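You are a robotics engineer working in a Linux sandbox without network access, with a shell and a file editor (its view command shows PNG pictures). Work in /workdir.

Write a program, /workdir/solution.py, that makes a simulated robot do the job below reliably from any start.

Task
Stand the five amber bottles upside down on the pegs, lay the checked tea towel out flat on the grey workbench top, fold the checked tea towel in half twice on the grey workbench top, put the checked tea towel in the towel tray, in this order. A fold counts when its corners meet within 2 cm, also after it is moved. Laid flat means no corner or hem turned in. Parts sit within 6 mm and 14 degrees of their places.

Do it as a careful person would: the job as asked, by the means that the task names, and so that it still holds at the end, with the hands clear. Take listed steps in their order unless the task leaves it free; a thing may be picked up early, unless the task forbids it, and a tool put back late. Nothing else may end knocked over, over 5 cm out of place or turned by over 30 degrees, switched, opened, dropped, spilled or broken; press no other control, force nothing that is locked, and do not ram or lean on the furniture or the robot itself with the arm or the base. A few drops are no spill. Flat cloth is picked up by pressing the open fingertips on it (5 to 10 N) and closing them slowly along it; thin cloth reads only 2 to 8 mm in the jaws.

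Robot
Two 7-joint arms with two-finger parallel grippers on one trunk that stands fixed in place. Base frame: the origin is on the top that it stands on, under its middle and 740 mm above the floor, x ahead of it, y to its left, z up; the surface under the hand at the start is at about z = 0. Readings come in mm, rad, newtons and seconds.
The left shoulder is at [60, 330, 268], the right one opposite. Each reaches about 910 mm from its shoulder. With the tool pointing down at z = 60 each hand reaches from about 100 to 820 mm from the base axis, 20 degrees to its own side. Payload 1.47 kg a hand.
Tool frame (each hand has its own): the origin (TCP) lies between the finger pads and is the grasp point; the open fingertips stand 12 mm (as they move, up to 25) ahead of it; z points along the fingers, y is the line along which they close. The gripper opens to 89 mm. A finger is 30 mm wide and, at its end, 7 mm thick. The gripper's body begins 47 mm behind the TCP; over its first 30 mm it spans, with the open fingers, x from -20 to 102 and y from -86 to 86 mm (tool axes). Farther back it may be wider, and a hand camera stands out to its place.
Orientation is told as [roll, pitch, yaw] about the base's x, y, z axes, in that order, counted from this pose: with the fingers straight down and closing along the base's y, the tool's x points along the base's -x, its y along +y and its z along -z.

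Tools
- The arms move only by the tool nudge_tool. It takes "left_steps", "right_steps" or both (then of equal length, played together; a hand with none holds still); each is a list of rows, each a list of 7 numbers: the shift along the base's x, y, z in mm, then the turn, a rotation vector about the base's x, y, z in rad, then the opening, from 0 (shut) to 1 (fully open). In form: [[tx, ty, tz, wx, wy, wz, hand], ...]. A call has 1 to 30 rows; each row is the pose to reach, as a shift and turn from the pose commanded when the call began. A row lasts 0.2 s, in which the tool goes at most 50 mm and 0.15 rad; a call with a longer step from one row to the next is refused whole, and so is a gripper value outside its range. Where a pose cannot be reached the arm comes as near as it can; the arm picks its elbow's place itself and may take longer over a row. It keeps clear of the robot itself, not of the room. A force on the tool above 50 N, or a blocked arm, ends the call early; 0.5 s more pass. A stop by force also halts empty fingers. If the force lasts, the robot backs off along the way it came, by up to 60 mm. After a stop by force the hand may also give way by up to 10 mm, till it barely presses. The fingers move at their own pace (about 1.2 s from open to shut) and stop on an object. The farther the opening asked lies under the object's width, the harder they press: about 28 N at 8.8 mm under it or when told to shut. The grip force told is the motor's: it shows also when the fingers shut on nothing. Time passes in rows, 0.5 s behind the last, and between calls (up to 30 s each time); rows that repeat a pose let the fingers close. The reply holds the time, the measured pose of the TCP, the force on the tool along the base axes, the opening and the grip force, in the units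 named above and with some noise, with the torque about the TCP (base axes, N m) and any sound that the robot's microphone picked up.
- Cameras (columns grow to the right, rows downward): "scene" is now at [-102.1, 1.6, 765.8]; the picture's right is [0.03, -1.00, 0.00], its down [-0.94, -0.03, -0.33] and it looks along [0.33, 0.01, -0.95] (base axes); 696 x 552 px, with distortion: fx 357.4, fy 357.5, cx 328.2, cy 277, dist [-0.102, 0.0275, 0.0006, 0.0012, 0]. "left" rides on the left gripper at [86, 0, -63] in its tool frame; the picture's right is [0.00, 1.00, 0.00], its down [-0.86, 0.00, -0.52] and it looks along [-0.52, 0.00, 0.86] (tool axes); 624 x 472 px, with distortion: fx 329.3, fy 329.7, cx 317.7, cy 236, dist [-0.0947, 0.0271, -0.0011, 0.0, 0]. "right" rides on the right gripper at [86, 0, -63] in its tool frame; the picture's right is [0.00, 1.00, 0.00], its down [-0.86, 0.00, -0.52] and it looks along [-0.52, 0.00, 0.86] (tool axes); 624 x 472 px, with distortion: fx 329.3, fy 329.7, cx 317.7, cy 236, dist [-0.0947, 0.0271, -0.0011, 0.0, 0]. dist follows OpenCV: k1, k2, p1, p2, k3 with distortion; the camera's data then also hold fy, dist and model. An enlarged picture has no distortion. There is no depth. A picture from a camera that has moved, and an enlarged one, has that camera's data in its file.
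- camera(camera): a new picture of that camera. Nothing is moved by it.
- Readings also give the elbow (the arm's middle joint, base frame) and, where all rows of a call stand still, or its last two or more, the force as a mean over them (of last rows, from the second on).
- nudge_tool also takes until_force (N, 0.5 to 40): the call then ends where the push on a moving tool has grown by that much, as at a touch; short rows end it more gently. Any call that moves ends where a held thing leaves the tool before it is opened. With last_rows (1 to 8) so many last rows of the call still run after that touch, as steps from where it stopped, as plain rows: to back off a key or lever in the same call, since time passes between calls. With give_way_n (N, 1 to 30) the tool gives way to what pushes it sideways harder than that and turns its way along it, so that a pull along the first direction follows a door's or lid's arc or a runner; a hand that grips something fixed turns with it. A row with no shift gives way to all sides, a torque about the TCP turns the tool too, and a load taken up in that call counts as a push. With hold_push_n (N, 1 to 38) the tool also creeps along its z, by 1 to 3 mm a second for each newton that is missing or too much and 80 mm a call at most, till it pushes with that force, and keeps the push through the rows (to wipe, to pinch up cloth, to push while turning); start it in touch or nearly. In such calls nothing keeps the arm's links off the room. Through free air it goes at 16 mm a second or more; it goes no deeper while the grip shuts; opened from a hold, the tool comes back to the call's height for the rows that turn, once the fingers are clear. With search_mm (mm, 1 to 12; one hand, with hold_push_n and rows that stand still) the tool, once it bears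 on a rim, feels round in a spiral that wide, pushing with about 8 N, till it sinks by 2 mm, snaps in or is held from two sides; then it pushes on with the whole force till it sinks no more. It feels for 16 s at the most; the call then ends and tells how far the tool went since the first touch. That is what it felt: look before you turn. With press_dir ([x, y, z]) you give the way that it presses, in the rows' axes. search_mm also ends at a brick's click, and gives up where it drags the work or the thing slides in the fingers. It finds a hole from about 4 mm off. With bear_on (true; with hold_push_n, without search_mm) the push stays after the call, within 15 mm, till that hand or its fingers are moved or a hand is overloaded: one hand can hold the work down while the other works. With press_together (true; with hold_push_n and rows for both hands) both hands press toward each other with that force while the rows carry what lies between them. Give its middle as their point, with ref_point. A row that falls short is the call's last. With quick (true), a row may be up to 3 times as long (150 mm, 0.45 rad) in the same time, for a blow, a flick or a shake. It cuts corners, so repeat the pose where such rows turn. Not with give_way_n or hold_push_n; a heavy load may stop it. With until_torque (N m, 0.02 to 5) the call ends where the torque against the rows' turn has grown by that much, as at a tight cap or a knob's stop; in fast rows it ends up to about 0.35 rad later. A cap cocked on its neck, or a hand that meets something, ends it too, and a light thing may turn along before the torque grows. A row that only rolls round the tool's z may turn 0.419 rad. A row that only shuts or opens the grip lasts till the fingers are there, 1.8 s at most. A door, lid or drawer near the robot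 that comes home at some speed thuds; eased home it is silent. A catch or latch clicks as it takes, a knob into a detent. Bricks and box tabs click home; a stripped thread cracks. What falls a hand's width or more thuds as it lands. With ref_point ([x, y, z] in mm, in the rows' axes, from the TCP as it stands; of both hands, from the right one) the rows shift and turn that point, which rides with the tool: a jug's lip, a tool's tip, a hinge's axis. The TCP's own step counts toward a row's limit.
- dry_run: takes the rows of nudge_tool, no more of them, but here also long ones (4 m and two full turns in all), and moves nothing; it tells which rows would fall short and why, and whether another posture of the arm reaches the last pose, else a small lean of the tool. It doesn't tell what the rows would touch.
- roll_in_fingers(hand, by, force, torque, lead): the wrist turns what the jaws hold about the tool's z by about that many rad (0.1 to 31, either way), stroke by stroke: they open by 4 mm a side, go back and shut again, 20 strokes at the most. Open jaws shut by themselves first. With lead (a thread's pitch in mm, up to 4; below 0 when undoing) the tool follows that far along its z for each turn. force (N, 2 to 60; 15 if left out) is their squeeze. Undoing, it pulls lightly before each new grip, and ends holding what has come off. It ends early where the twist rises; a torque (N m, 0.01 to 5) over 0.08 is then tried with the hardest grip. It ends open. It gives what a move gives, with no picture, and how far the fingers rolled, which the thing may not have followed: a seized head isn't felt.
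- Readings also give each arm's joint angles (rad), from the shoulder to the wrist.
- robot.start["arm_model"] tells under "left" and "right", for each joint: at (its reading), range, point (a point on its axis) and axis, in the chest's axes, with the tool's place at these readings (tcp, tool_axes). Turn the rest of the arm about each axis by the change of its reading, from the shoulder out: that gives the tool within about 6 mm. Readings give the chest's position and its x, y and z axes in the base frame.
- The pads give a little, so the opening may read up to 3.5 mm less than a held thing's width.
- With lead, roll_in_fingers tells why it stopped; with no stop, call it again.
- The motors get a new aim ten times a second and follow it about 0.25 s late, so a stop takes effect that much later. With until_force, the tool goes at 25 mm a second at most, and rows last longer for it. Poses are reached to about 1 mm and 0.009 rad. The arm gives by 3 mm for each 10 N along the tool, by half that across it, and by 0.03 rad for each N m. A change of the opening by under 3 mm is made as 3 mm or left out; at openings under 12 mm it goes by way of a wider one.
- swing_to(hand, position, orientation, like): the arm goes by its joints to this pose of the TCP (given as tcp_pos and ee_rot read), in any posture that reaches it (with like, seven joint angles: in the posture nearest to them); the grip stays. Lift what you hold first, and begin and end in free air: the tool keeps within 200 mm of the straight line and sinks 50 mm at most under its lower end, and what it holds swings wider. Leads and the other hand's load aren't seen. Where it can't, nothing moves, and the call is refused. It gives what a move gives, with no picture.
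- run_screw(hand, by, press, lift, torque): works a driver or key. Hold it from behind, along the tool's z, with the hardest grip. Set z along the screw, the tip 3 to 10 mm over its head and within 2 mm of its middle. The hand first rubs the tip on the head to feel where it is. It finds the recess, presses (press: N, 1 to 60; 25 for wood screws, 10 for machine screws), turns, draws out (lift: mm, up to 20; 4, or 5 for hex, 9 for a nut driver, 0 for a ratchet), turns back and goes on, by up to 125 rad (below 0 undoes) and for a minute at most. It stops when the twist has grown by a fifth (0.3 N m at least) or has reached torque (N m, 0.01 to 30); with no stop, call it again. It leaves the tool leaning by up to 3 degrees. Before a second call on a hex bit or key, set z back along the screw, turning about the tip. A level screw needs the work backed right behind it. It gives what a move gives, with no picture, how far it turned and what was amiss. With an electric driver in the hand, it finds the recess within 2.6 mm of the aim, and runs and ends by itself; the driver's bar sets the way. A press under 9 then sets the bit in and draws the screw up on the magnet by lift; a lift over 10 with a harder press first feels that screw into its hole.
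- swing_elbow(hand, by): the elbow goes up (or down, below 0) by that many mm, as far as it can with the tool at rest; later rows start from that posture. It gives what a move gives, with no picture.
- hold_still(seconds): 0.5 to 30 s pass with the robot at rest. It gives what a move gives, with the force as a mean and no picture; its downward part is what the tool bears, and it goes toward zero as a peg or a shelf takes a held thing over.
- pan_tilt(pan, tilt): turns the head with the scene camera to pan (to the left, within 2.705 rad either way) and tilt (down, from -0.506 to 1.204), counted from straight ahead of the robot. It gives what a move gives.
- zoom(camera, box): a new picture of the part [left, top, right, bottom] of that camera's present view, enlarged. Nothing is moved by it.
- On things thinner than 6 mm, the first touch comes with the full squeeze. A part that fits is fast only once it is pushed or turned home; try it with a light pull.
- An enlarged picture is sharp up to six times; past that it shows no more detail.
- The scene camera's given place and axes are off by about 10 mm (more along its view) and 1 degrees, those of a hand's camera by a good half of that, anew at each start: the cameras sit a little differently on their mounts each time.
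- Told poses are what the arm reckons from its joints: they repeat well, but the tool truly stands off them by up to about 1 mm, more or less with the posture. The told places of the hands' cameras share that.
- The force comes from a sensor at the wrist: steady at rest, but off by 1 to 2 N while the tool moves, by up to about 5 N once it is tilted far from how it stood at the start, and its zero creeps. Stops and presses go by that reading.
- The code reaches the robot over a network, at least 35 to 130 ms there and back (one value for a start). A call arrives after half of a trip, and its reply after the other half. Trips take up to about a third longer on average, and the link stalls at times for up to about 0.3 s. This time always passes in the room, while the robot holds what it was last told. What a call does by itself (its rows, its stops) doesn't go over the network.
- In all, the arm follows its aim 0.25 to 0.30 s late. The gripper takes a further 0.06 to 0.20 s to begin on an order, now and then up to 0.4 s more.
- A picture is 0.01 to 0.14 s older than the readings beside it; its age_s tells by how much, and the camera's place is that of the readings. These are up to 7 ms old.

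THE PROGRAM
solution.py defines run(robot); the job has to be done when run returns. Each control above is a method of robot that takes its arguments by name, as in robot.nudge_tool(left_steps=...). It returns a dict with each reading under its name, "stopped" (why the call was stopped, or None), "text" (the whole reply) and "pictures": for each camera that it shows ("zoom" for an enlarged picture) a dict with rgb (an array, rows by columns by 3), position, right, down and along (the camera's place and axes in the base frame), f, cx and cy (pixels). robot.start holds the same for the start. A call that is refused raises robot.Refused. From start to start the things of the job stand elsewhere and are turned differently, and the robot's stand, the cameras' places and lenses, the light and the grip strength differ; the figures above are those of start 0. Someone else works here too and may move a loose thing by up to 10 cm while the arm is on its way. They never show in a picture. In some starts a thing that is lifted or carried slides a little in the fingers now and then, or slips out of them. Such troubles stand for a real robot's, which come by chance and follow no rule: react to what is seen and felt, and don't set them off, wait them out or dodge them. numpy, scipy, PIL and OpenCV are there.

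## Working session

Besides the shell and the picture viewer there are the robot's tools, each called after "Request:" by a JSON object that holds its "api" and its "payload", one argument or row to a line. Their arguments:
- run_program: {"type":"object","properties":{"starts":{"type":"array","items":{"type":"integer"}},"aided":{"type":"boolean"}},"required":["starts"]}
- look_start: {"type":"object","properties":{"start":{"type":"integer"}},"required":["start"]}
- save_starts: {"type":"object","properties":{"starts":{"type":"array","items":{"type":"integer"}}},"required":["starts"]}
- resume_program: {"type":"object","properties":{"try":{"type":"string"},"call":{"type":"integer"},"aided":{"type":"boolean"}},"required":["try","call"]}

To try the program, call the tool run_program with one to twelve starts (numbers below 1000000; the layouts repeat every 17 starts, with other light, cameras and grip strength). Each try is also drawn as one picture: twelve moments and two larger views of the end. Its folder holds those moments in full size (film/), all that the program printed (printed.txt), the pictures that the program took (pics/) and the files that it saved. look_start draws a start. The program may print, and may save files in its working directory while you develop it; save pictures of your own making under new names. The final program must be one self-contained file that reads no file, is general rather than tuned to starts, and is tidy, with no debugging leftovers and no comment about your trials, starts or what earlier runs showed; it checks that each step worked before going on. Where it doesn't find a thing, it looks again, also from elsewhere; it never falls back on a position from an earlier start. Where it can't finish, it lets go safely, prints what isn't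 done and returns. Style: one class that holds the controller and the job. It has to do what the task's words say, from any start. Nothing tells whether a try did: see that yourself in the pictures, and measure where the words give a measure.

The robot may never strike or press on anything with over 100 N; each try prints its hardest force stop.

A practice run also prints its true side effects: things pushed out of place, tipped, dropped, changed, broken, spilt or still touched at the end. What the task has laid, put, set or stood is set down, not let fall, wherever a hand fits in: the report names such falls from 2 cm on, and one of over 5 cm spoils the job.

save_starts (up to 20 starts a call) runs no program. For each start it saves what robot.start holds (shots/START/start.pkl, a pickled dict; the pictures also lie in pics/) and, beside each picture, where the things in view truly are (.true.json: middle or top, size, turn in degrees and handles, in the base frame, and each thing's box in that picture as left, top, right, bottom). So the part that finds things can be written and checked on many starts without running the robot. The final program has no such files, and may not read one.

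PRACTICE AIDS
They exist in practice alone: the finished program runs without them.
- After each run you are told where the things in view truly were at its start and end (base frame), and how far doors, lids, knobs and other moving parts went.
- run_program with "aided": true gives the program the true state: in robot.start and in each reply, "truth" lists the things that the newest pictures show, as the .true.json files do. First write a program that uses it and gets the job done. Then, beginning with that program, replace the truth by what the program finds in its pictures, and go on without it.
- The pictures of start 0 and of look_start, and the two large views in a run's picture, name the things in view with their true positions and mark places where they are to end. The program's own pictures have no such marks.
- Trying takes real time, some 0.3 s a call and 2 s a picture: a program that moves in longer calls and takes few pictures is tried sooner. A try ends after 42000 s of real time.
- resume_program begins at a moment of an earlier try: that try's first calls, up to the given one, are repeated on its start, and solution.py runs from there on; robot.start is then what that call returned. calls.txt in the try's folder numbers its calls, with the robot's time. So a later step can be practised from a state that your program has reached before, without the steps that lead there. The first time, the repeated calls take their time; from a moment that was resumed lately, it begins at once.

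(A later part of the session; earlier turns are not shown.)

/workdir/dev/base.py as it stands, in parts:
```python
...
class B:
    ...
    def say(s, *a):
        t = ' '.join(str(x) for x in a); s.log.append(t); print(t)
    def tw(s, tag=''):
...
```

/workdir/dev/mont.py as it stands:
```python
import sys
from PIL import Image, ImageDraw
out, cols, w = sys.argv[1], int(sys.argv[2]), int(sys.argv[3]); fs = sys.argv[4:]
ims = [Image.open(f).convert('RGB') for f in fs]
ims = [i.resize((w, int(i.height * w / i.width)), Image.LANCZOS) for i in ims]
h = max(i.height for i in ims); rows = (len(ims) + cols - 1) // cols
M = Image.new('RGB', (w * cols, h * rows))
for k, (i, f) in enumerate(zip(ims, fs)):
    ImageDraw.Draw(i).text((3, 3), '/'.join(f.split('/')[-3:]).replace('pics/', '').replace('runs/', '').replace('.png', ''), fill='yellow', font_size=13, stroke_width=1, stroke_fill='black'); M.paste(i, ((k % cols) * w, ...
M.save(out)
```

Request:
{"api": "run_program", "payload": {
  "starts": [13,9,5,3,2,7,12,0,15,16,10,4],
  "aided": true
}}

```text
start 13: the program ran to its end; ended at 68 s after 29 calls; force stops 0; side effects: none; picture: runs/010_start13/film.png
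truly, at the start (base frame, mm): draining rack middle [227.0, -244.0, 52.0], turned -95.0 degrees; amber bottle middle [378.0, -404.0, 27.0], turned 82.0 degrees; amber bottle middle [386.0, -350.0, 27.0], turned 82.0 degrees; amber bottle middle [393.0, -298.0, 27.0], turned 82.0 degrees; amber bottle middle [401.0, -247.0, 27.0], turned 82.0 degrees; amber bottle middle [407.0, -198.0, 27.0], turned 82.0 degrees; checked tea towel middle [261.0, 110.0, 19.0], its own corners [[270.0, -32.0, 1.0], [325.0, 89.0, 2.0], [210.0, 199.0, 1.0], [190.0, 66.0, 1.0]], 27% lying open; grey workbench top top [123.0, 28.0, 0.0], turned 90.0 degrees; towel tray top [345.0, 426.0, 4.0], turned 91.0 degrees; rinsing board middle [320.0, -289.0, 8.0], turned 82.0 degrees; towel tray middle [345.0, 426.0, 13.0], turned 91.0 degrees
truly, at the end (base frame, mm): draining rack middle [227.0, -244.0, 52.0], turned -95.0 degrees; amber bottle middle [378.0, -404.0, 27.0], turned 82.0 degrees; amber bottle middle [386.0, -350.0, 27.0], turned 82.0 degrees; amber bottle middle [393.0, -298.0, 27.0], turned 82.0 degrees; amber bottle middle [401.0, -247.0, 27.0], turned 82.0 degrees; amber bottle middle [407.0, -198.0, 27.0], turned 82.0 degrees; checked tea towel middle [363.0, -65.0, 2.0], its own corners [[123.0, -89.0, 1.0], [521.0, -144.0, 7.0], [562.0, -96.0, -75.0], [301.0, -43.0, 1.0]], 43% lying open; grey workbench top top [123.0, 28.0, 0.0], turned 90.0 degrees; towel tray top [345.0, 426.0, 4.0], turned 91.0 degrees; towel tray middle [345.0, 426.0, 13.0], turned 91.0 degrees; rinsing board middle [320.0, -289.0, 8.0], turned 82.0 degrees
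release air 14 V 1
#7 t=21 tip ([[559, -59, 264], [424, -42, 1], [336, 195, 1], [525, -41, 12]], 0.24, 284.0, '') w 88.7 2.9
span 481
#13 t=38 diag ([[419, -170, 374], [439, 147, 149], [417, 311, 371], [409, 1, 165]], 0.16, 393.0, '') w 3.6 3.6
#15 t=42 laid keep right ([[544, -116, 64], [378, 200, 1], [544, 353, 64], [419, 55, 4]], 0.45, 83.0, '') w 3.6 3.2
#17 t=45 freed ([[544, -116, 64], [535, -135, -334], [527, -68, -440], [541, -39, -184]], 0.08, 83.0, '') w 53.6 2.9
span 300
#23 t=56 short ([[544, -76, 415], [525, -159, 25], [544, -79, -93], [502, -67, 148]], 0.09, 434.0, '') w 0.0 2.9
#26 t=61 held ([[144, -77, 11], [521, -144, 6], [562, -96, -75], [301, -43, 1]], 0.42, 30.0, '') w 0.0 2.9
#29 t=68 flat ([[123, -89, 1], [521, -144, 7], [562, -96, -75], [301, -43, 1]], 0.43, 21.0, '') w 55.7 56.0

start 9: the program ran to its end; ended at 66 s after 29 calls; force stops 0; side effects: none; picture: runs/010_start9/film.png
truly, at the start (base frame, mm): draining rack middle [281.0, -339.0, 52.0], turned 104.0 degrees; amber bottle middle [456.0, -404.0, 27.0], turned 94.0 degrees; amber bottle middle [452.0, -349.0, 27.0], turned 94.0 degrees; amber bottle middle [448.0, -297.0, 27.0], turned 94.0 degrees; amber bottle middle [444.0, -245.0, 27.0], turned 94.0 degrees; amber bottle middle [441.0, -196.0, 27.0], turned 94.0 degrees; checked tea towel middle [261.0, 110.0, 19.0], its own corners [[270.0, -32.0, 1.0], [325.0, 89.0, 2.0], [210.0, 199.0, 1.0], [190.0, 66.0, 1.0]], 27% lying open; grey workbench top top [123.0, 28.0, 0.0], turned 90.0 degrees; towel tray top [347.0, 418.0, 4.0], turned 92.0 degrees; rinsing board middle [374.0, -304.0, 8.0], turned 94.0 degrees
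truly, at the end (base frame, mm): draining rack middle [281.0, -339.0, 52.0], turned 104.0 degrees; amber bottle middle [456.0, -404.0, 27.0], turned 94.0 degrees; amber bottle middle [452.0, -349.0, 27.0], turned 94.0 degrees; amber bottle middle [448.0, -297.0, 27.0], turned 94.0 degrees; amber bottle middle [444.0, -245.0, 27.0], turned 94.0 degrees; amber bottle middle [441.0, -196.0, 27.0], turned 94.0 degrees; checked tea towel middle [359.0, -88.0, 6.0], its own corners [[128.0, -118.0, 27.0], [527.0, -92.0, 8.0], [574.0, -99.0, -58.0], [299.0, -91.0, 1.0]], 41% lying open; grey workbench top top [123.0, 28.0, 0.0], turned 90.0 degrees; towel tray top [347.0, 418.0, 4.0], turned 92.0 degrees; rinsing board middle [374.0, -304.0, 8.0], turned 94.0 degrees; towel tray middle [347.0, 418.0, 13.0], turned 92.0 degrees
release air 30 V 2
#7 t=18 tip ([[559, -75, 262], [458, -43, 1], [326, 196, 4], [473, -31, 20]], 0.23, 285.0, '') w 88.9 2.8
span 491
#13 t=32 diag ([[420, -191, 373], [439, 131, 165], [419, 303, 377], [412, -32, 158]], 0.18, 395.0, '') w 2.8 2.8
#15 t=36 laid keep right ([[544, -124, 64], [392, 195, 1], [547, 357, 70], [345, 43, 1]], 0.48, 85.0, '') w 2.4 2.8
#17 t=39 freed ([[544, -125, 63], [516, -92, -325], [541, -43, -433], [606, -29, -174]], 0.08, 85.0, '') w 53.5 2.8
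span 311
#23 t=53 short ([[543, -95, 419], [538, -119, 25], [538, -82, -88], [489, -73, 153]], 0.1, 442.0, '') w 0.0 2.8
#26 t=59 held ([[143, -99, 26], [526, -92, 8], [579, -99, -56], [298, -91, 1]], 0.4, 47.0, '') w 0.0 2.8
#29 t=66 flat ([[128, -118, 27], [527, -92, 8], [574, -99, -58], [299, -91, 1]], 0.41, 44.0, '') w 55.6 55.6

start 5: the program ran to its end; ended at 72 s after 29 calls; force stops 0; side effects: none; picture: runs/010_start5/film.png
truly, at the start (base frame, mm): draining rack middle [228.0, -278.0, 52.0], turned 76.0 degrees; amber bottle middle [409.0, -381.0, 27.0], turned 88.0 degrees; amber bottle middle [411.0, -326.0, 27.0], turned 88.0 degrees; amber bottle middle [413.0, -274.0, 27.0], turned 88.0 degrees; amber bottle middle [414.0, -222.0, 27.0], turned 88.0 degrees; amber bottle middle [416.0, -173.0, 27.0], turned 88.0 degrees; checked tea towel middle [261.0, 110.0, 19.0], its own corners [[270.0, -32.0, 1.0], [325.0, 89.0, 2.0], [210.0, 199.0, 1.0], [190.0, 66.0, 1.0]], 27% lying open; grey workbench top top [123.0, 28.0, 0.0], turned 90.0 degrees; towel tray top [348.0, 367.0, 4.0], turned 87.0 degrees; rinsing board middle [339.0, -273.0, 8.0], turned 88.0 degrees; towel tray middle [348.0, 367.0, 13.0], turned 87.0 degrees
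truly, at the end (base frame, mm): draining rack middle [228.0, -278.0, 52.0], turned 76.0 degrees; amber bottle middle [409.0, -381.0, 27.0], turned 88.0 degrees; amber bottle middle [411.0, -326.0, 27.0], turned 88.0 degrees; amber bottle middle [413.0, -274.0, 27.0], turned 88.0 degrees; amber bottle middle [414.0, -222.0, 27.0], turned 88.0 degrees; amber bottle middle [416.0, -173.0, 27.0], turned 88.0 degrees; checked tea towel middle [367.0, -67.0, 6.0], its own corners [[117.0, -80.0, 1.0], [520.0, -158.0, 1.0], [565.0, -51.0, -78.0], [311.0, -46.0, 1.0]], 36% lying open; grey workbench top top [123.0, 28.0, 0.0], turned 90.0 degrees; towel tray top [348.0, 367.0, 4.0], turned 87.0 degrees; towel tray middle [348.0, 367.0, 13.0], turned 87.0 degrees; rinsing board middle [339.0, -273.0, 8.0], turned 88.0 degrees
release sweep 12 V 3
#7 t=22 tip ([[560, -75, 264], [444, -28, 1], [321, 178, 1], [479, -88, 10]], 0.23, 282.0, '') w 88.8 2.8
span 512
#13 t=39 diag ([[420, -201, 374], [432, 128, 166], [420, 313, 373], [427, -24, 175]], 0.17, 392.0, '') w 2.5 3.5
#15 t=43 laid keep right ([[546, -140, 65], [396, 183, 1], [546, 362, 67], [366, 54, 1]], 0.45, 82.0, '') w 2.5 3.5
#17 t=46 freed ([[545, -141, 65], [535, -136, -338], [525, -53, -437], [489, -10, -162]], 0.1, 82.0, '') w 53.2 2.8
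span 300
#23 t=60 short ([[545, -93, 415], [494, -160, 24], [550, -67, -95], [492, -92, 147]], 0.09, 432.0, '') w 0.0 2.8
#26 t=65 held ([[145, -92, 9], [519, -158, 1], [569, -51, -75], [310, -46, 1]], 0.35, 28.0, '') w 0.0 2.8
#29 t=72 flat ([[117, -80, 1], [520, -158, 1], [565, -51, -78], [311, -46, 1]], 0.36, 26.0, '') w 56.0 56.5

start 3: the program ran to its end; ended at 71 s after 29 calls; force stops 0; side effects: none; picture: runs/010_start3/film.png
truly, at the start (base frame, mm): draining rack middle [264.0, -240.0, 52.0], turned 164.0 degrees; amber bottle middle [453.0, -377.0, 27.0], turned 87.0 degrees; amber bottle middle [456.0, -322.0, 27.0], turned 87.0 degrees; amber bottle middle [459.0, -270.0, 27.0], turned 87.0 degrees; amber bottle middle [462.0, -218.0, 27.0], turned 87.0 degrees; amber bottle middle [465.0, -169.0, 27.0], turned 87.0 degrees; checked tea towel middle [261.0, 110.0, 19.0], its own corners [[270.0, -32.0, 1.0], [325.0, 89.0, 2.0], [210.0, 199.0, 1.0], [190.0, 66.0, 1.0]], 27% lying open; grey workbench top top [123.0, 28.0, 0.0], turned 90.0 degrees; towel tray top [324.0, 399.0, 4.0], turned 91.0 degrees; rinsing board middle [385.0, -267.0, 8.0], turned 87.0 degrees; towel tray middle [324.0, 399.0, 13.0], turned 91.0 degrees
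truly, at the end (base frame, mm): draining rack middle [264.0, -240.0, 52.0], turned 164.0 degrees; amber bottle middle [453.0, -377.0, 27.0], turned 87.0 degrees; amber bottle middle [456.0, -322.0, 27.0], turned 87.0 degrees; amber bottle middle [459.0, -270.0, 27.0], turned 87.0 degrees; amber bottle middle [462.0, -218.0, 27.0], turned 87.0 degrees; amber bottle middle [465.0, -169.0, 27.0], turned 87.0 degrees; checked tea towel middle [362.0, -73.0, 4.0], its own corners [[121.0, -113.0, 1.0], [524.0, -113.0, 6.0], [547.0, -103.0, -70.0], [370.0, -70.0, 5.0]], 37% lying open; grey workbench top top [123.0, 28.0, 0.0], turned 90.0 degrees; towel tray top [324.0, 399.0, 4.0], turned 91.0 degrees; rinsing board middle [385.0, -267.0, 8.0], turned 87.0 degrees; towel tray middle [324.0, 399.0, 13.0], turned 91.0 degrees
release air 20 V 4
#7 t=22 tip ([[560, -69, 263], [458, -43, 1], [337, 189, 9], [463, -2, 28]], 0.21, 287.0, '') w 88.9 2.9
span 490
#13 t=36 diag ([[420, -184, 374], [420, 136, 164], [420, 307, 374], [404, -32, 156]], 0.18, 397.0, '') w 3.5 2.9
#15 t=40 laid keep right ([[545, -114, 63], [385, 197, 1], [547, 366, 66], [343, 50, 1]], 0.48, 86.0, '') w 3.5 2.9
#17 t=43 freed ([[545, -114, 63], [578, -145, -331], [506, -80, -431], [592, -43, -181]], 0.08, 86.0, '') w 53.2 2.9
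span 304
#23 t=56 short ([[514, -159, 35], [579, -123, -343], [560, -165, -430], [585, -147, -187]], 0.08, 58.0, '') w 0.0 2.9
#26 t=63 held ([[146, -88, 16], [524, -113, 6], [552, -103, -70], [370, -69, 4]], 0.37, 39.0, '') w 0.0 2.9
#29 t=70 flat ([[121, -113, 1], [524, -113, 6], [547, -103, -70], [370, -70, 5]], 0.37, 25.0, '') w 56.3 55.7

start 2: the program ran to its end; ended at 68 s after 29 calls; force stops 0; side effects: none; picture: runs/010_start2/film.png
truly, at the start (base frame, mm): draining rack middle [308.0, -229.0, 52.0], turned -98.0 degrees; amber bottle middle [415.0, -406.0, 27.0], turned 82.0 degrees; amber bottle middle [423.0, -351.0, 27.0], turned 82.0 degrees; amber bottle middle [431.0, -300.0, 27.0], turned 82.0 degrees; amber bottle middle [438.0, -248.0, 27.0], turned 82.0 degrees; amber bottle middle [445.0, -200.0, 27.0], turned 82.0 degrees; checked tea towel middle [261.0, 110.0, 19.0], its own corners [[270.0, -32.0, 1.0], [325.0, 89.0, 2.0], [211.0, 198.0, 1.0], [190.0, 63.0, 1.0]], 27% lying open; grey workbench top top [123.0, 28.0, 0.0], turned 90.0 degrees; towel tray top [348.0, 373.0, 4.0], turned 94.0 degrees; rinsing board middle [357.0, -290.0, 8.0], turned 82.0 degrees; towel tray middle [348.0, 373.0, 13.0], turned 94.0 degrees
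truly, at the end (base frame, mm): draining rack middle [308.0, -229.0, 52.0], turned -98.0 degrees; amber bottle middle [415.0, -406.0, 27.0], turned 82.0 degrees; amber bottle middle [423.0, -351.0, 27.0], turned 82.0 degrees; amber bottle middle [431.0, -300.0, 27.0], turned 82.0 degrees; amber bottle middle [438.0, -248.0, 27.0], turned 82.0 degrees; amber bottle middle [445.0, -200.0, 27.0], turned 82.0 degrees; checked tea towel middle [361.0, -54.0, 8.0], its own corners [[107.0, -84.0, 1.0], [523.0, -37.0, 24.0], [574.0, -36.0, -63.0], [351.0, -2.0, 5.0]], 35% lying open; grey workbench top top [123.0, 28.0, 0.0], turned 90.0 degrees; towel tray top [348.0, 373.0, 4.0], turned 94.0 degrees; towel tray middle [348.0, 373.0, 13.0], turned 94.0 degrees; rinsing board middle [357.0, -290.0, 8.0], turned 82.0 degrees
release air 14 V 5
#7 t=22 tip ([[560, -56, 264], [417, -38, 3], [372, 194, 15], [501, 10, 18]], 0.25, 292.0, '') w 88.8 2.3
span 498
#13 t=35 diag ([[420, -174, 374], [452, 142, 176], [413, 322, 383], [403, -16, 162]], 0.23, 401.0, '') w 2.7 2.7
#15 t=40 laid keep right ([[546, -106, 64], [447, 211, 1], [542, 378, 77], [337, 49, 1]], 0.48, 91.0, '') w 2.3 2.7
#17 t=43 freed ([[546, -106, 63], [593, -118, -327], [492, -116, -432], [568, -52, -180]], 0.09, 86.0, '') w 53.5 2.3
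span 312
#23 t=55 short ([[546, -79, 415], [539, -145, 29], [545, -72, -87], [474, -29, 159]], 0.08, 437.0, '') w 0.0 2.3
#26 t=61 held ([[145, -78, 11], [523, -37, 23], [575, -36, -62], [350, -2, 6]], 0.33, 31.0, '') w 0.0 2.7
#29 t=68 flat ([[107, -84, 1], [523, -37, 24], [574, -36, -63], [351, -2, 5]], 0.35, 29.0, '') w 56.1 56.5

start 7: the program ran to its end; ended at 69 s after 29 calls; force stops 0; side effects: none; picture: runs/010_start7/film.png
truly, at the start (base frame, mm): draining rack middle [299.0, -253.0, 52.0], turned 112.0 degrees; amber bottle middle [445.0, -392.0, 27.0], turned 96.0 degrees; amber bottle middle [440.0, -337.0, 27.0], turned 96.0 degrees; amber bottle middle [435.0, -285.0, 27.0], turned 96.0 degrees; amber bottle middle [430.0, -233.0, 27.0], turned 96.0 degrees; amber bottle middle [425.0, -185.0, 27.0], turned 96.0 degrees; checked tea towel middle [261.0, 110.0, 19.0], its own corners [[270.0, -32.0, 1.0], [325.0, 89.0, 2.0], [210.0, 199.0, 1.0], [190.0, 66.0, 1.0]], 27% lying open; grey workbench top top [123.0, 28.0, 0.0], turned 90.0 degrees; towel tray top [360.0, 373.0, 4.0], turned 87.0 degrees; rinsing board middle [361.0, -294.0, 8.0], turned 96.0 degrees; towel tray middle [360.0, 373.0, 13.0], turned 87.0 degrees
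truly, at the end (base frame, mm): draining rack middle [299.0, -253.0, 52.0], turned 112.0 degrees; amber bottle middle [445.0, -392.0, 27.0], turned 96.0 degrees; amber bottle middle [440.0, -337.0, 27.0], turned 96.0 degrees; amber bottle middle [435.0, -285.0, 27.0], turned 96.0 degrees; amber bottle middle [430.0, -233.0, 27.0], turned 96.0 degrees; amber bottle middle [425.0, -185.0, 27.0], turned 96.0 degrees; checked tea towel middle [370.0, -73.0, 5.0], its own corners [[138.0, -122.0, 18.0], [522.0, -165.0, 3.0], [574.0, -95.0, -74.0], [325.0, -29.0, 5.0]], 37% lying open; grey workbench top top [123.0, 28.0, 0.0], turned 90.0 degrees; towel tray top [360.0, 373.0, 4.0], turned 87.0 degrees; towel tray middle [360.0, 373.0, 13.0], turned 87.0 degrees; rinsing board middle [361.0, -294.0, 8.0], turned 96.0 degrees
release air 30 V 6
#7 t=22 tip ([[559, -66, 269], [429, -20, 1], [348, 182, 1], [514, -92, 9]], 0.24, 285.0, '') w 88.8 2.8
span 508
#13 t=39 diag ([[420, -190, 379], [438, 137, 164], [417, 318, 368], [416, -11, 172]], 0.18, 396.0, '') w 2.4 2.8
#15 t=43 laid keep right ([[545, -133, 69], [390, 192, 1], [545, 363, 63], [404, 45, 1]], 0.45, 86.0, '') w 2.0 2.8
#17 t=46 freed ([[544, -133, 69], [547, -149, -339], [503, -63, -437], [547, -50, -183]], 0.09, 85.0, '') w 53.6 2.8
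span 312
#23 t=57 short ([[543, -90, 420], [508, -161, 22], [537, -31, -93], [492, -70, 149]], 0.1, 435.0, '') w 0.0 2.8
#26 t=62 held ([[145, -90, 30], [522, -165, 4], [576, -95, -73], [325, -29, 6]], 0.37, 47.0, '') w 0.0 2.8
#29 t=68 flat ([[138, -122, 18], [522, -165, 3], [574, -95, -74], [325, -29, 5]], 0.37, 33.0, '') w 56.0 56.4

start 12: the program ran to its end; ended at 84 s after 31 calls; force stops 0; side effects: none; picture: runs/010_start12/film.png
truly, at the start (base frame, mm): draining rack middle [369.0, -359.0, 52.0], turned -86.0 degrees; amber bottle middle [464.0, -373.0, 27.0], turned 94.0 degrees; amber bottle middle [460.0, -318.0, 27.0], turned 94.0 degrees; amber bottle middle [457.0, -266.0, 27.0], turned 94.0 degrees; amber bottle middle [453.0, -214.0, 27.0], turned 94.0 degrees; amber bottle middle [450.0, -165.0, 27.0], turned 94.0 degrees; checked tea towel middle [261.0, 110.0, 19.0], its own corners [[270.0, -32.0, 1.0], [325.0, 89.0, 2.0], [210.0, 199.0, 1.0], [190.0, 66.0, 1.0]], 27% lying open; grey workbench top top [123.0, 28.0, 0.0], turned 90.0 degrees; towel tray top [354.0, 383.0, 4.0], turned 95.0 degrees; rinsing board middle [383.0, -272.0, 8.0], turned 94.0 degrees; towel tray middle [354.0, 383.0, 13.0], turned 95.0 degrees
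truly, at the end (base frame, mm): draining rack middle [369.0, -359.0, 52.0], turned -86.0 degrees; amber bottle middle [464.0, -373.0, 27.0], turned 94.0 degrees; amber bottle middle [460.0, -318.0, 27.0], turned 94.0 degrees; amber bottle middle [457.0, -266.0, 27.0], turned 94.0 degrees; amber bottle middle [453.0, -214.0, 27.0], turned 94.0 degrees; amber bottle middle [450.0, -165.0, 27.0], turned 94.0 degrees; checked tea towel middle [251.0, -55.0, 13.0], its own corners [[486.0, -31.0, 1.0], [162.0, -109.0, 30.0], [285.0, -130.0, 13.0], [310.0, -25.0, 1.0]], 31% lying open; grey workbench top top [123.0, 28.0, 0.0], turned 90.0 degrees; towel tray top [354.0, 383.0, 4.0], turned 95.0 degrees; rinsing board middle [383.0, -272.0, 8.0], turned 94.0 degrees; towel tray middle [354.0, 383.0, 13.0], turned 95.0 degrees
release sweep 12 V 1
#7 t=22 tip ([[559, -74, 262], [425, -39, 1], [354, 70, 1], [455, -34, 23]], 0.18, 288.0, '') w 88.8 3.2
span 508
#13 t=35 diag ([[421, -198, 373], [380, -222, 15], [380, -2, 2], [437, -182, 124]], 0.13, 398.0, '') w 0.0 2.9
#17 t=54 laid keep left ([[545, 1, 62], [286, -38, 1], [399, 55, 1], [454, 78, 3]], 0.2, 86.0, '') w 0.0 2.9
#19 t=58 freed ([[584, -12, -67], [286, -38, 1], [399, 55, 1], [454, 78, 3]], 0.21, 49.0, '') w 0.0 53.1
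span 302
#25 t=71 short ([[530, -67, 51], [549, -98, 410], [549, -156, 238], [521, -69, 212]], 0.1, 426.0, '') w 0.0 4.0
#28 t=77 held ([[482, -28, 1], [149, -96, 8], [277, -127, 25], [306, -27, 1]], 0.3, 39.0, '') w 0.0 4.0
#31 t=84 flat ([[486, -31, 1], [162, -109, 30], [285, -130, 13], [310, -25, 1]], 0.31, 55.0, '') w 56.3 56.3

start 0: the program ran to its end; ended at 71 s after 29 calls; force stops 0; side effects: none; picture: runs/010_start0/film.png
truly, at the start (base frame, mm): draining rack middle [277.0, -320.0, 52.0], turned -101.0 degrees; amber bottle middle [452.0, -396.0, 27.0], turned 91.0 degrees; amber bottle middle [451.0, -341.0, 27.0], turned 91.0 degrees; amber bottle middle [450.0, -289.0, 27.0], turned 91.0 degrees; amber bottle middle [449.0, -237.0, 27.0], turned 91.0 degrees; amber bottle middle [448.0, -188.0, 27.0], turned 91.0 degrees; checked tea towel middle [263.0, 110.0, 23.0], its own corners [[270.0, -31.0, 1.0], [325.0, 90.0, 2.0], [213.0, 196.0, 16.0], [191.0, 89.0, 1.0]], 26% lying open; grey workbench top top [123.0, 28.0, 0.0], turned 90.0 degrees; towel tray top [328.0, 337.0, 4.0], turned 106.0 degrees; rinsing board middle [376.0, -292.0, 8.0], turned 91.0 degrees; towel tray middle [328.0, 337.0, 13.0], turned 106.0 degrees
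truly, at the end (base frame, mm): draining rack middle [277.0, -320.0, 52.0], turned -101.0 degrees; amber bottle middle [452.0, -396.0, 27.0], turned 91.0 degrees; amber bottle middle [451.0, -341.0, 27.0], turned 91.0 degrees; amber bottle middle [450.0, -289.0, 27.0], turned 91.0 degrees; amber bottle middle [449.0, -237.0, 27.0], turned 91.0 degrees; amber bottle middle [448.0, -188.0, 27.0], turned 91.0 degrees; checked tea towel middle [360.0, -115.0, 7.0], its own corners [[137.0, -182.0, 15.0], [520.0, -186.0, 20.0], [584.0, -107.0, -47.0], [301.0, -115.0, 1.0]], 35% lying open; grey workbench top top [123.0, 28.0, 0.0], turned 90.0 degrees; towel tray top [328.0, 337.0, 4.0], turned 106.0 degrees; rinsing board middle [376.0, -292.0, 8.0], turned 91.0 degrees; towel tray middle [328.0, 337.0, 13.0], turned 106.0 degrees
release air 20 V 2
#7 t=21 tip ([[560, -115, 268], [435, -82, 1], [360, 131, 1], [464, 2, 37]], 0.21, 284.0, '') w 88.8 2.9
span 477
#13 t=36 diag ([[420, -223, 379], [438, 111, 169], [419, 256, 378], [406, -57, 153]], 0.21, 395.0, '') w 4.0 2.9
#15 t=40 laid keep right ([[544, -167, 69], [405, 169, 1], [547, 300, 74], [344, 9, 1]], 0.48, 85.0, '') w 4.0 2.9
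#17 t=44 freed ([[544, -168, 69], [518, -262, -328], [538, -160, -436], [525, -76, -186]], 0.08, 85.0, '') w 53.6 2.9
span 312
#23 t=58 short ([[543, -140, 419], [500, -197, 20], [553, -103, -87], [473, -129, 146]], 0.1, 435.0, '') w 0.0 2.9
#26 t=64 held ([[140, -138, 23], [520, -186, 20], [585, -107, -46], [301, -115, 1]], 0.35, 40.0, '') w 0.0 2.9
#29 t=71 flat ([[137, -182, 15], [520, -186, 20], [584, -107, -47], [301, -115, 1]], 0.35, 36.0, '') w 55.7 56.3

start 15: the program ran to its end; ended at 70 s after 29 calls; force stops 0; side effects: none; picture: runs/010_start15/film.png
truly, at the start (base frame, mm): draining rack middle [237.0, -182.0, 52.0], turned 78.0 degrees; amber bottle middle [440.0, -367.0, 27.0], turned 100.0 degrees; amber bottle middle [431.0, -313.0, 27.0], turned 100.0 degrees; amber bottle middle [422.0, -261.0, 27.0], turned 100.0 degrees; amber bottle middle [414.0, -210.0, 27.0], turned 100.0 degrees; amber bottle middle [405.0, -162.0, 27.0], turned 100.0 degrees; checked tea towel middle [261.0, 110.0, 19.0], its own corners [[270.0, -32.0, 1.0], [325.0, 89.0, 2.0], [210.0, 199.0, 1.0], [190.0, 66.0, 1.0]], 27% lying open; grey workbench top top [123.0, 28.0, 0.0], turned 90.0 degrees; towel tray top [361.0, 438.0, 4.0], turned 88.0 degrees; rinsing board middle [350.0, -275.0, 8.0], turned 100.0 degrees; towel tray middle [361.0, 438.0, 13.0], turned 88.0 degrees
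truly, at the end (base frame, mm): draining rack middle [237.0, -182.0, 52.0], turned 78.0 degrees; amber bottle middle [440.0, -367.0, 27.0], turned 100.0 degrees; amber bottle middle [431.0, -313.0, 27.0], turned 100.0 degrees; amber bottle middle [422.0, -261.0, 27.0], turned 100.0 degrees; amber bottle middle [414.0, -210.0, 27.0], turned 100.0 degrees; amber bottle middle [405.0, -162.0, 27.0], turned 100.0 degrees; checked tea towel middle [366.0, -11.0, 6.0], its own corners [[115.0, -35.0, 2.0], [517.0, 2.0, 4.0], [558.0, -6.0, -80.0], [350.0, 52.0, 16.0]], 37% lying open; grey workbench top top [123.0, 28.0, 0.0], turned 90.0 degrees; towel tray top [361.0, 438.0, 4.0], turned 88.0 degrees; towel tray middle [361.0, 438.0, 13.0], turned 88.0 degrees; rinsing board middle [350.0, -275.0, 8.0], turned 100.0 degrees
release air 14 V 3
#7 t=22 tip ([[559, -5, 262], [448, 88, 2], [315, 204, 1], [459, 26, 42]], 0.24, 276.0, '') w 88.8 3.2
span 494
#13 t=36 diag ([[419, -122, 373], [427, 193, 169], [417, 373, 372], [416, 55, 179]], 0.19, 387.0, '') w 2.3 2.9
#15 t=40 laid keep right ([[544, -67, 62], [359, 219, 1], [545, 416, 63], [372, 101, 1]], 0.47, 76.0, '') w 2.3 2.9
#17 t=44 freed ([[543, -67, 62], [539, -41, -324], [518, 6, -431], [619, 22, -167]], 0.1, 77.0, '') w 53.6 2.9
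span 300
#23 t=57 short ([[547, -20, 414], [542, 12, 32], [569, 38, -84], [548, 55, 157]], 0.11, 428.0, '') w 0.0 2.9
#26 t=63 held ([[144, -21, 10], [517, 2, 4], [555, -6, -80], [348, 52, 16]], 0.36, 30.0, '') w 0.0 2.9
#29 t=70 flat ([[115, -35, 2], [517, 2, 4], [558, -6, -80], [350, 52, 16]], 0.37, 29.0, '') w 56.0 55.6

start 16: the program ran to its end; ended at 74 s after 29 calls; force stops 0; side effects: none; picture: runs/010_start16/film.png
truly, at the start (base frame, mm): draining rack middle [256.0, -252.0, 52.0], turned 101.0 degrees; amber bottle middle [413.0, -369.0, 27.0], turned 82.0 degrees; amber bottle middle [421.0, -315.0, 27.0], turned 82.0 degrees; amber bottle middle [429.0, -263.0, 27.0], turned 82.0 degrees; amber bottle middle [436.0, -212.0, 27.0], turned 82.0 degrees; amber bottle middle [443.0, -163.0, 27.0], turned 82.0 degrees; checked tea towel middle [261.0, 110.0, 19.0], its own corners [[270.0, -32.0, 1.0], [325.0, 89.0, 2.0], [210.0, 199.0, 1.0], [190.0, 66.0, 1.0]], 27% lying open; grey workbench top top [123.0, 28.0, 0.0], turned 90.0 degrees; towel tray top [328.0, 350.0, 4.0], turned 79.0 degrees; rinsing board middle [355.0, -254.0, 8.0], turned 82.0 degrees; towel tray middle [328.0, 350.0, 13.0], turned 79.0 degrees
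truly, at the end (base frame, mm): draining rack middle [256.0, -252.0, 52.0], turned 101.0 degrees; amber bottle middle [413.0, -369.0, 27.0], turned 82.0 degrees; amber bottle middle [421.0, -315.0, 27.0], turned 82.0 degrees; amber bottle middle [429.0, -263.0, 27.0], turned 82.0 degrees; amber bottle middle [436.0, -212.0, 27.0], turned 82.0 degrees; amber bottle middle [443.0, -163.0, 27.0], turned 82.0 degrees; checked tea towel middle [372.0, -75.0, 7.0], its own corners [[112.0, -119.0, 1.0], [536.0, -125.0, 1.0], [576.0, -96.0, -79.0], [377.0, -93.0, 7.0]], 34% lying open; grey workbench top top [123.0, 28.0, 0.0], turned 90.0 degrees; towel tray top [328.0, 350.0, 4.0], turned 79.0 degrees; rinsing board middle [355.0, -254.0, 8.0], turned 82.0 degrees; towel tray middle [328.0, 350.0, 13.0], turned 79.0 degrees
release air 30 V 4
#7 t=22 tip ([[557, -74, 266], [391, -54, 1], [333, 80, 1], [467, -81, 23]], 0.22, 288.0, '') w 88.9 2.9
span 488
#13 t=41 diag ([[417, -190, 376], [444, 114, 164], [418, 299, 392], [401, 71, 313]], 0.23, 398.0, '') w 3.1 3.1
#15 t=45 laid keep right ([[542, -198, 66], [398, 102, 1], [546, 279, 88], [536, 58, 6]], 0.33, 88.0, '') w 2.9 3.1
#17 t=48 freed ([[542, -198, 66], [469, -169, -305], [590, -158, -435], [535, -121, -189]], 0.07, 88.0, '') w 53.3 2.9
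span 312
#23 t=62 short ([[542, -99, 416], [524, -55, 40], [578, -111, -86], [453, -115, 155]], 0.08, 437.0, '') w 0.0 2.9
#26 t=67 held ([[140, -99, 29], [536, -126, 1], [581, -96, -76], [377, -94, 5]], 0.32, 51.0, '') w 0.0 2.9
#29 t=74 flat ([[112, -119, 1], [536, -125, 1], [576, -96, -79], [377, -93, 7]], 0.34, 31.0, '') w 56.4 56.4

start 10: the program ran to its end; ended at 67 s after 29 calls; force stops 0; side effects: none; picture: runs/010_start10/film.png
truly, at the start (base frame, mm): draining rack middle [226.0, -207.0, 52.0], turned -173.0 degrees; amber bottle middle [418.0, -381.0, 27.0], turned 87.0 degrees; amber bottle middle [421.0, -326.0, 27.0], turned 87.0 degrees; amber bottle middle [423.0, -274.0, 27.0], turned 87.0 degrees; amber bottle middle [426.0, -222.0, 27.0], turned 87.0 degrees; amber bottle middle [428.0, -173.0, 27.0], turned 87.0 degrees; checked tea towel middle [263.0, 109.0, 22.0], its own corners [[271.0, -31.0, 1.0], [325.0, 91.0, 2.0], [214.0, 199.0, 14.0], [201.0, 62.0, 1.0]], 26% lying open; grey workbench top top [123.0, 28.0, 0.0], turned 90.0 degrees; towel tray top [340.0, 331.0, 4.0], turned 102.0 degrees; rinsing board middle [349.0, -272.0, 8.0], turned 87.0 degrees; towel tray middle [340.0, 331.0, 13.0], turned 102.0 degrees
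truly, at the end (base frame, mm): draining rack middle [222.0, -208.0, 51.0], turned -168.0 degrees; amber bottle middle [418.0, -381.0, 27.0], turned 87.0 degrees; amber bottle middle [421.0, -326.0, 27.0], turned 87.0 degrees; amber bottle middle [423.0, -274.0, 27.0], turned 87.0 degrees; amber bottle middle [426.0, -222.0, 27.0], turned 87.0 degrees; amber bottle middle [428.0, -173.0, 27.0], turned 87.0 degrees; checked tea towel middle [371.0, -90.0, 4.0], its own corners [[99.0, -130.0, 1.0], [528.0, -144.0, 15.0], [564.0, -120.0, -81.0], [337.0, -84.0, 1.0]], 41% lying open; grey workbench top top [123.0, 28.0, 0.0], turned 90.0 degrees; towel tray top [340.0, 331.0, 4.0], turned 102.0 degrees; rinsing board middle [349.0, -272.0, 8.0], turned 87.0 degrees; towel tray middle [340.0, 331.0, 13.0], turned 102.0 degrees
release sweep 12 V 5
#7 t=21 tip ([[559, -101, 264], [454, -83, 1], [306, 155, 8], [471, -137, 12]], 0.24, 285.0, '') w 88.8 2.9
span 489
#13 t=34 diag ([[420, -215, 374], [440, 117, 182], [423, 279, 370], [410, -51, 157]], 0.19, 393.0, '') w 3.6 3.6
#15 t=38 laid keep right ([[544, -154, 63], [411, 173, 1], [553, 329, 64], [343, 22, 1]], 0.47, 82.0, '') w 3.6 3.6
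#17 t=42 freed ([[543, -155, 64], [522, -112, -330], [520, -86, -437], [542, -55, -184]], 0.08, 82.0, '') w 53.5 2.9
span 311
#23 t=54 short ([[544, -126, 414], [537, -131, 19], [546, -116, -92], [503, -108, 144]], 0.1, 433.0, '') w 0.0 2.9
#26 t=60 held ([[140, -122, 10], [528, -144, 14], [571, -120, -79], [337, -84, 1]], 0.41, 33.0, '') w 0.0 3.1
#29 t=67 flat ([[99, -130, 1], [528, -144, 15], [564, -120, -81], [337, -84, 1]], 0.41, 27.0, '') w 55.9 55.9

start 4: the program ran to its end; ended at 67 s after 29 calls; force stops 0; side effects: none; picture: runs/010_start4/film.png
truly, at the start (base frame, mm): draining rack middle [242.0, -185.0, 52.0], turned -79.0 degrees; amber bottle middle [372.0, -376.0, 27.0], turned 81.0 degrees; amber bottle middle [381.0, -322.0, 27.0], turned 81.0 degrees; amber bottle middle [389.0, -270.0, 27.0], turned 81.0 degrees; amber bottle middle [398.0, -219.0, 27.0], turned 81.0 degrees; amber bottle middle [405.0, -171.0, 27.0], turned 81.0 degrees; checked tea towel middle [261.0, 110.0, 19.0], its own corners [[270.0, -32.0, 1.0], [325.0, 89.0, 2.0], [211.0, 198.0, 1.0], [188.0, 65.0, 2.0]], 27% lying open; grey workbench top top [123.0, 28.0, 0.0], turned 90.0 degrees; towel tray top [313.0, 382.0, 4.0], turned 101.0 degrees; towel tray middle [313.0, 382.0, 13.0], turned 101.0 degrees; rinsing board middle [316.0, -260.0, 8.0], turned 81.0 degrees
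truly, at the end (base frame, mm): draining rack middle [246.0, -181.0, 52.0], turned -72.0 degrees; amber bottle middle [372.0, -376.0, 27.0], turned 81.0 degrees; amber bottle middle [381.0, -322.0, 27.0], turned 81.0 degrees; amber bottle middle [389.0, -270.0, 27.0], turned 81.0 degrees; amber bottle middle [398.0, -219.0, 27.0], turned 81.0 degrees; amber bottle middle [405.0, -171.0, 27.0], turned 81.0 degrees; checked tea towel middle [368.0, -41.0, 5.0], its own corners [[119.0, -57.0, 31.0], [514.0, -129.0, 12.0], [561.0, -68.0, -81.0], [323.0, -15.0, 1.0]], 37% lying open; grey workbench top top [123.0, 28.0, 0.0], turned 90.0 degrees; towel tray top [313.0, 382.0, 4.0], turned 101.0 degrees; towel tray middle [313.0, 382.0, 13.0], turned 101.0 degrees; rinsing board middle [316.0, -260.0, 8.0], turned 81.0 degrees
release air 20 V 6
#7 t=21 tip ([[559, -36, 274], [464, 15, 1], [326, 209, 1], [535, -83, 8]], 0.25, 290.0, '') w 88.8 2.7
span 505
#13 t=34 diag ([[417, -159, 385], [431, 169, 177], [416, 346, 369], [416, 18, 166]], 0.19, 400.0, '') w 2.3 3.6
#15 t=38 laid keep right ([[543, -103, 73], [439, 221, 3], [544, 391, 63], [354, 83, 1]], 0.47, 88.0, '') w 2.1 3.1
#17 t=42 freed ([[543, -103, 73], [552, -135, -334], [534, -48, -445], [568, -31, -190]], 0.08, 88.0, '') w 52.7 2.7
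span 300
#23 t=54 short ([[541, -55, 425], [522, -139, 28], [539, -55, -95], [498, -40, 142]], 0.1, 439.0, '') w 0.0 2.7
#26 t=59 held ([[145, -55, 27], [514, -129, 12], [560, -68, -81], [322, -15, 1]], 0.36, 51.0, '') w 0.0 2.7
#29 t=66 flat ([[119, -57, 31], [514, -129, 12], [561, -68, -81], [323, -15, 1]], 0.37, 50.0, '') w 56.1 56.1
```

```bash
cd /workdir
sed -i 's/s.log.append(t); print(t)/s.log.append(t)/' dev/base.py
grep -c . runs/010_start13/log.txt; grep -o "real [0-9]*" runs/010_start13/log.txt | awk '{s+=$2} END {print s}'; grep swing runs/010_start12/log.txt
python3 dev/mont.py /tmp/m.png 4 450 $(for k in 13 9 5 3 2 7 12 0 15 16 10 4; do ls runs/010_start$k/pics/*_zoom.png | tail -1; done); python3 dev/mont.py /tmp/m2.png 4 450 $(for k in 13 9 5 3 2 7 12 0 15 16 10 4; do ls runs/010_start$k/pics/*_zoom.png | head -1; done)
```

```text
31
751
#1 swing t=2.0 [439.7, 330.2, 299.8] [0.024, -0.335, -0.023, 2.171, -0.007, 1.307, -2.339] [12.8, 332.1, 562.2]
#2 swing t=3.7 [330.2, -100.3, 279.6] [0.709, -0.419, -0.003, 2.299, -0.002, 1.26, -1.969] [6.2, -376.1, 557.1]
```

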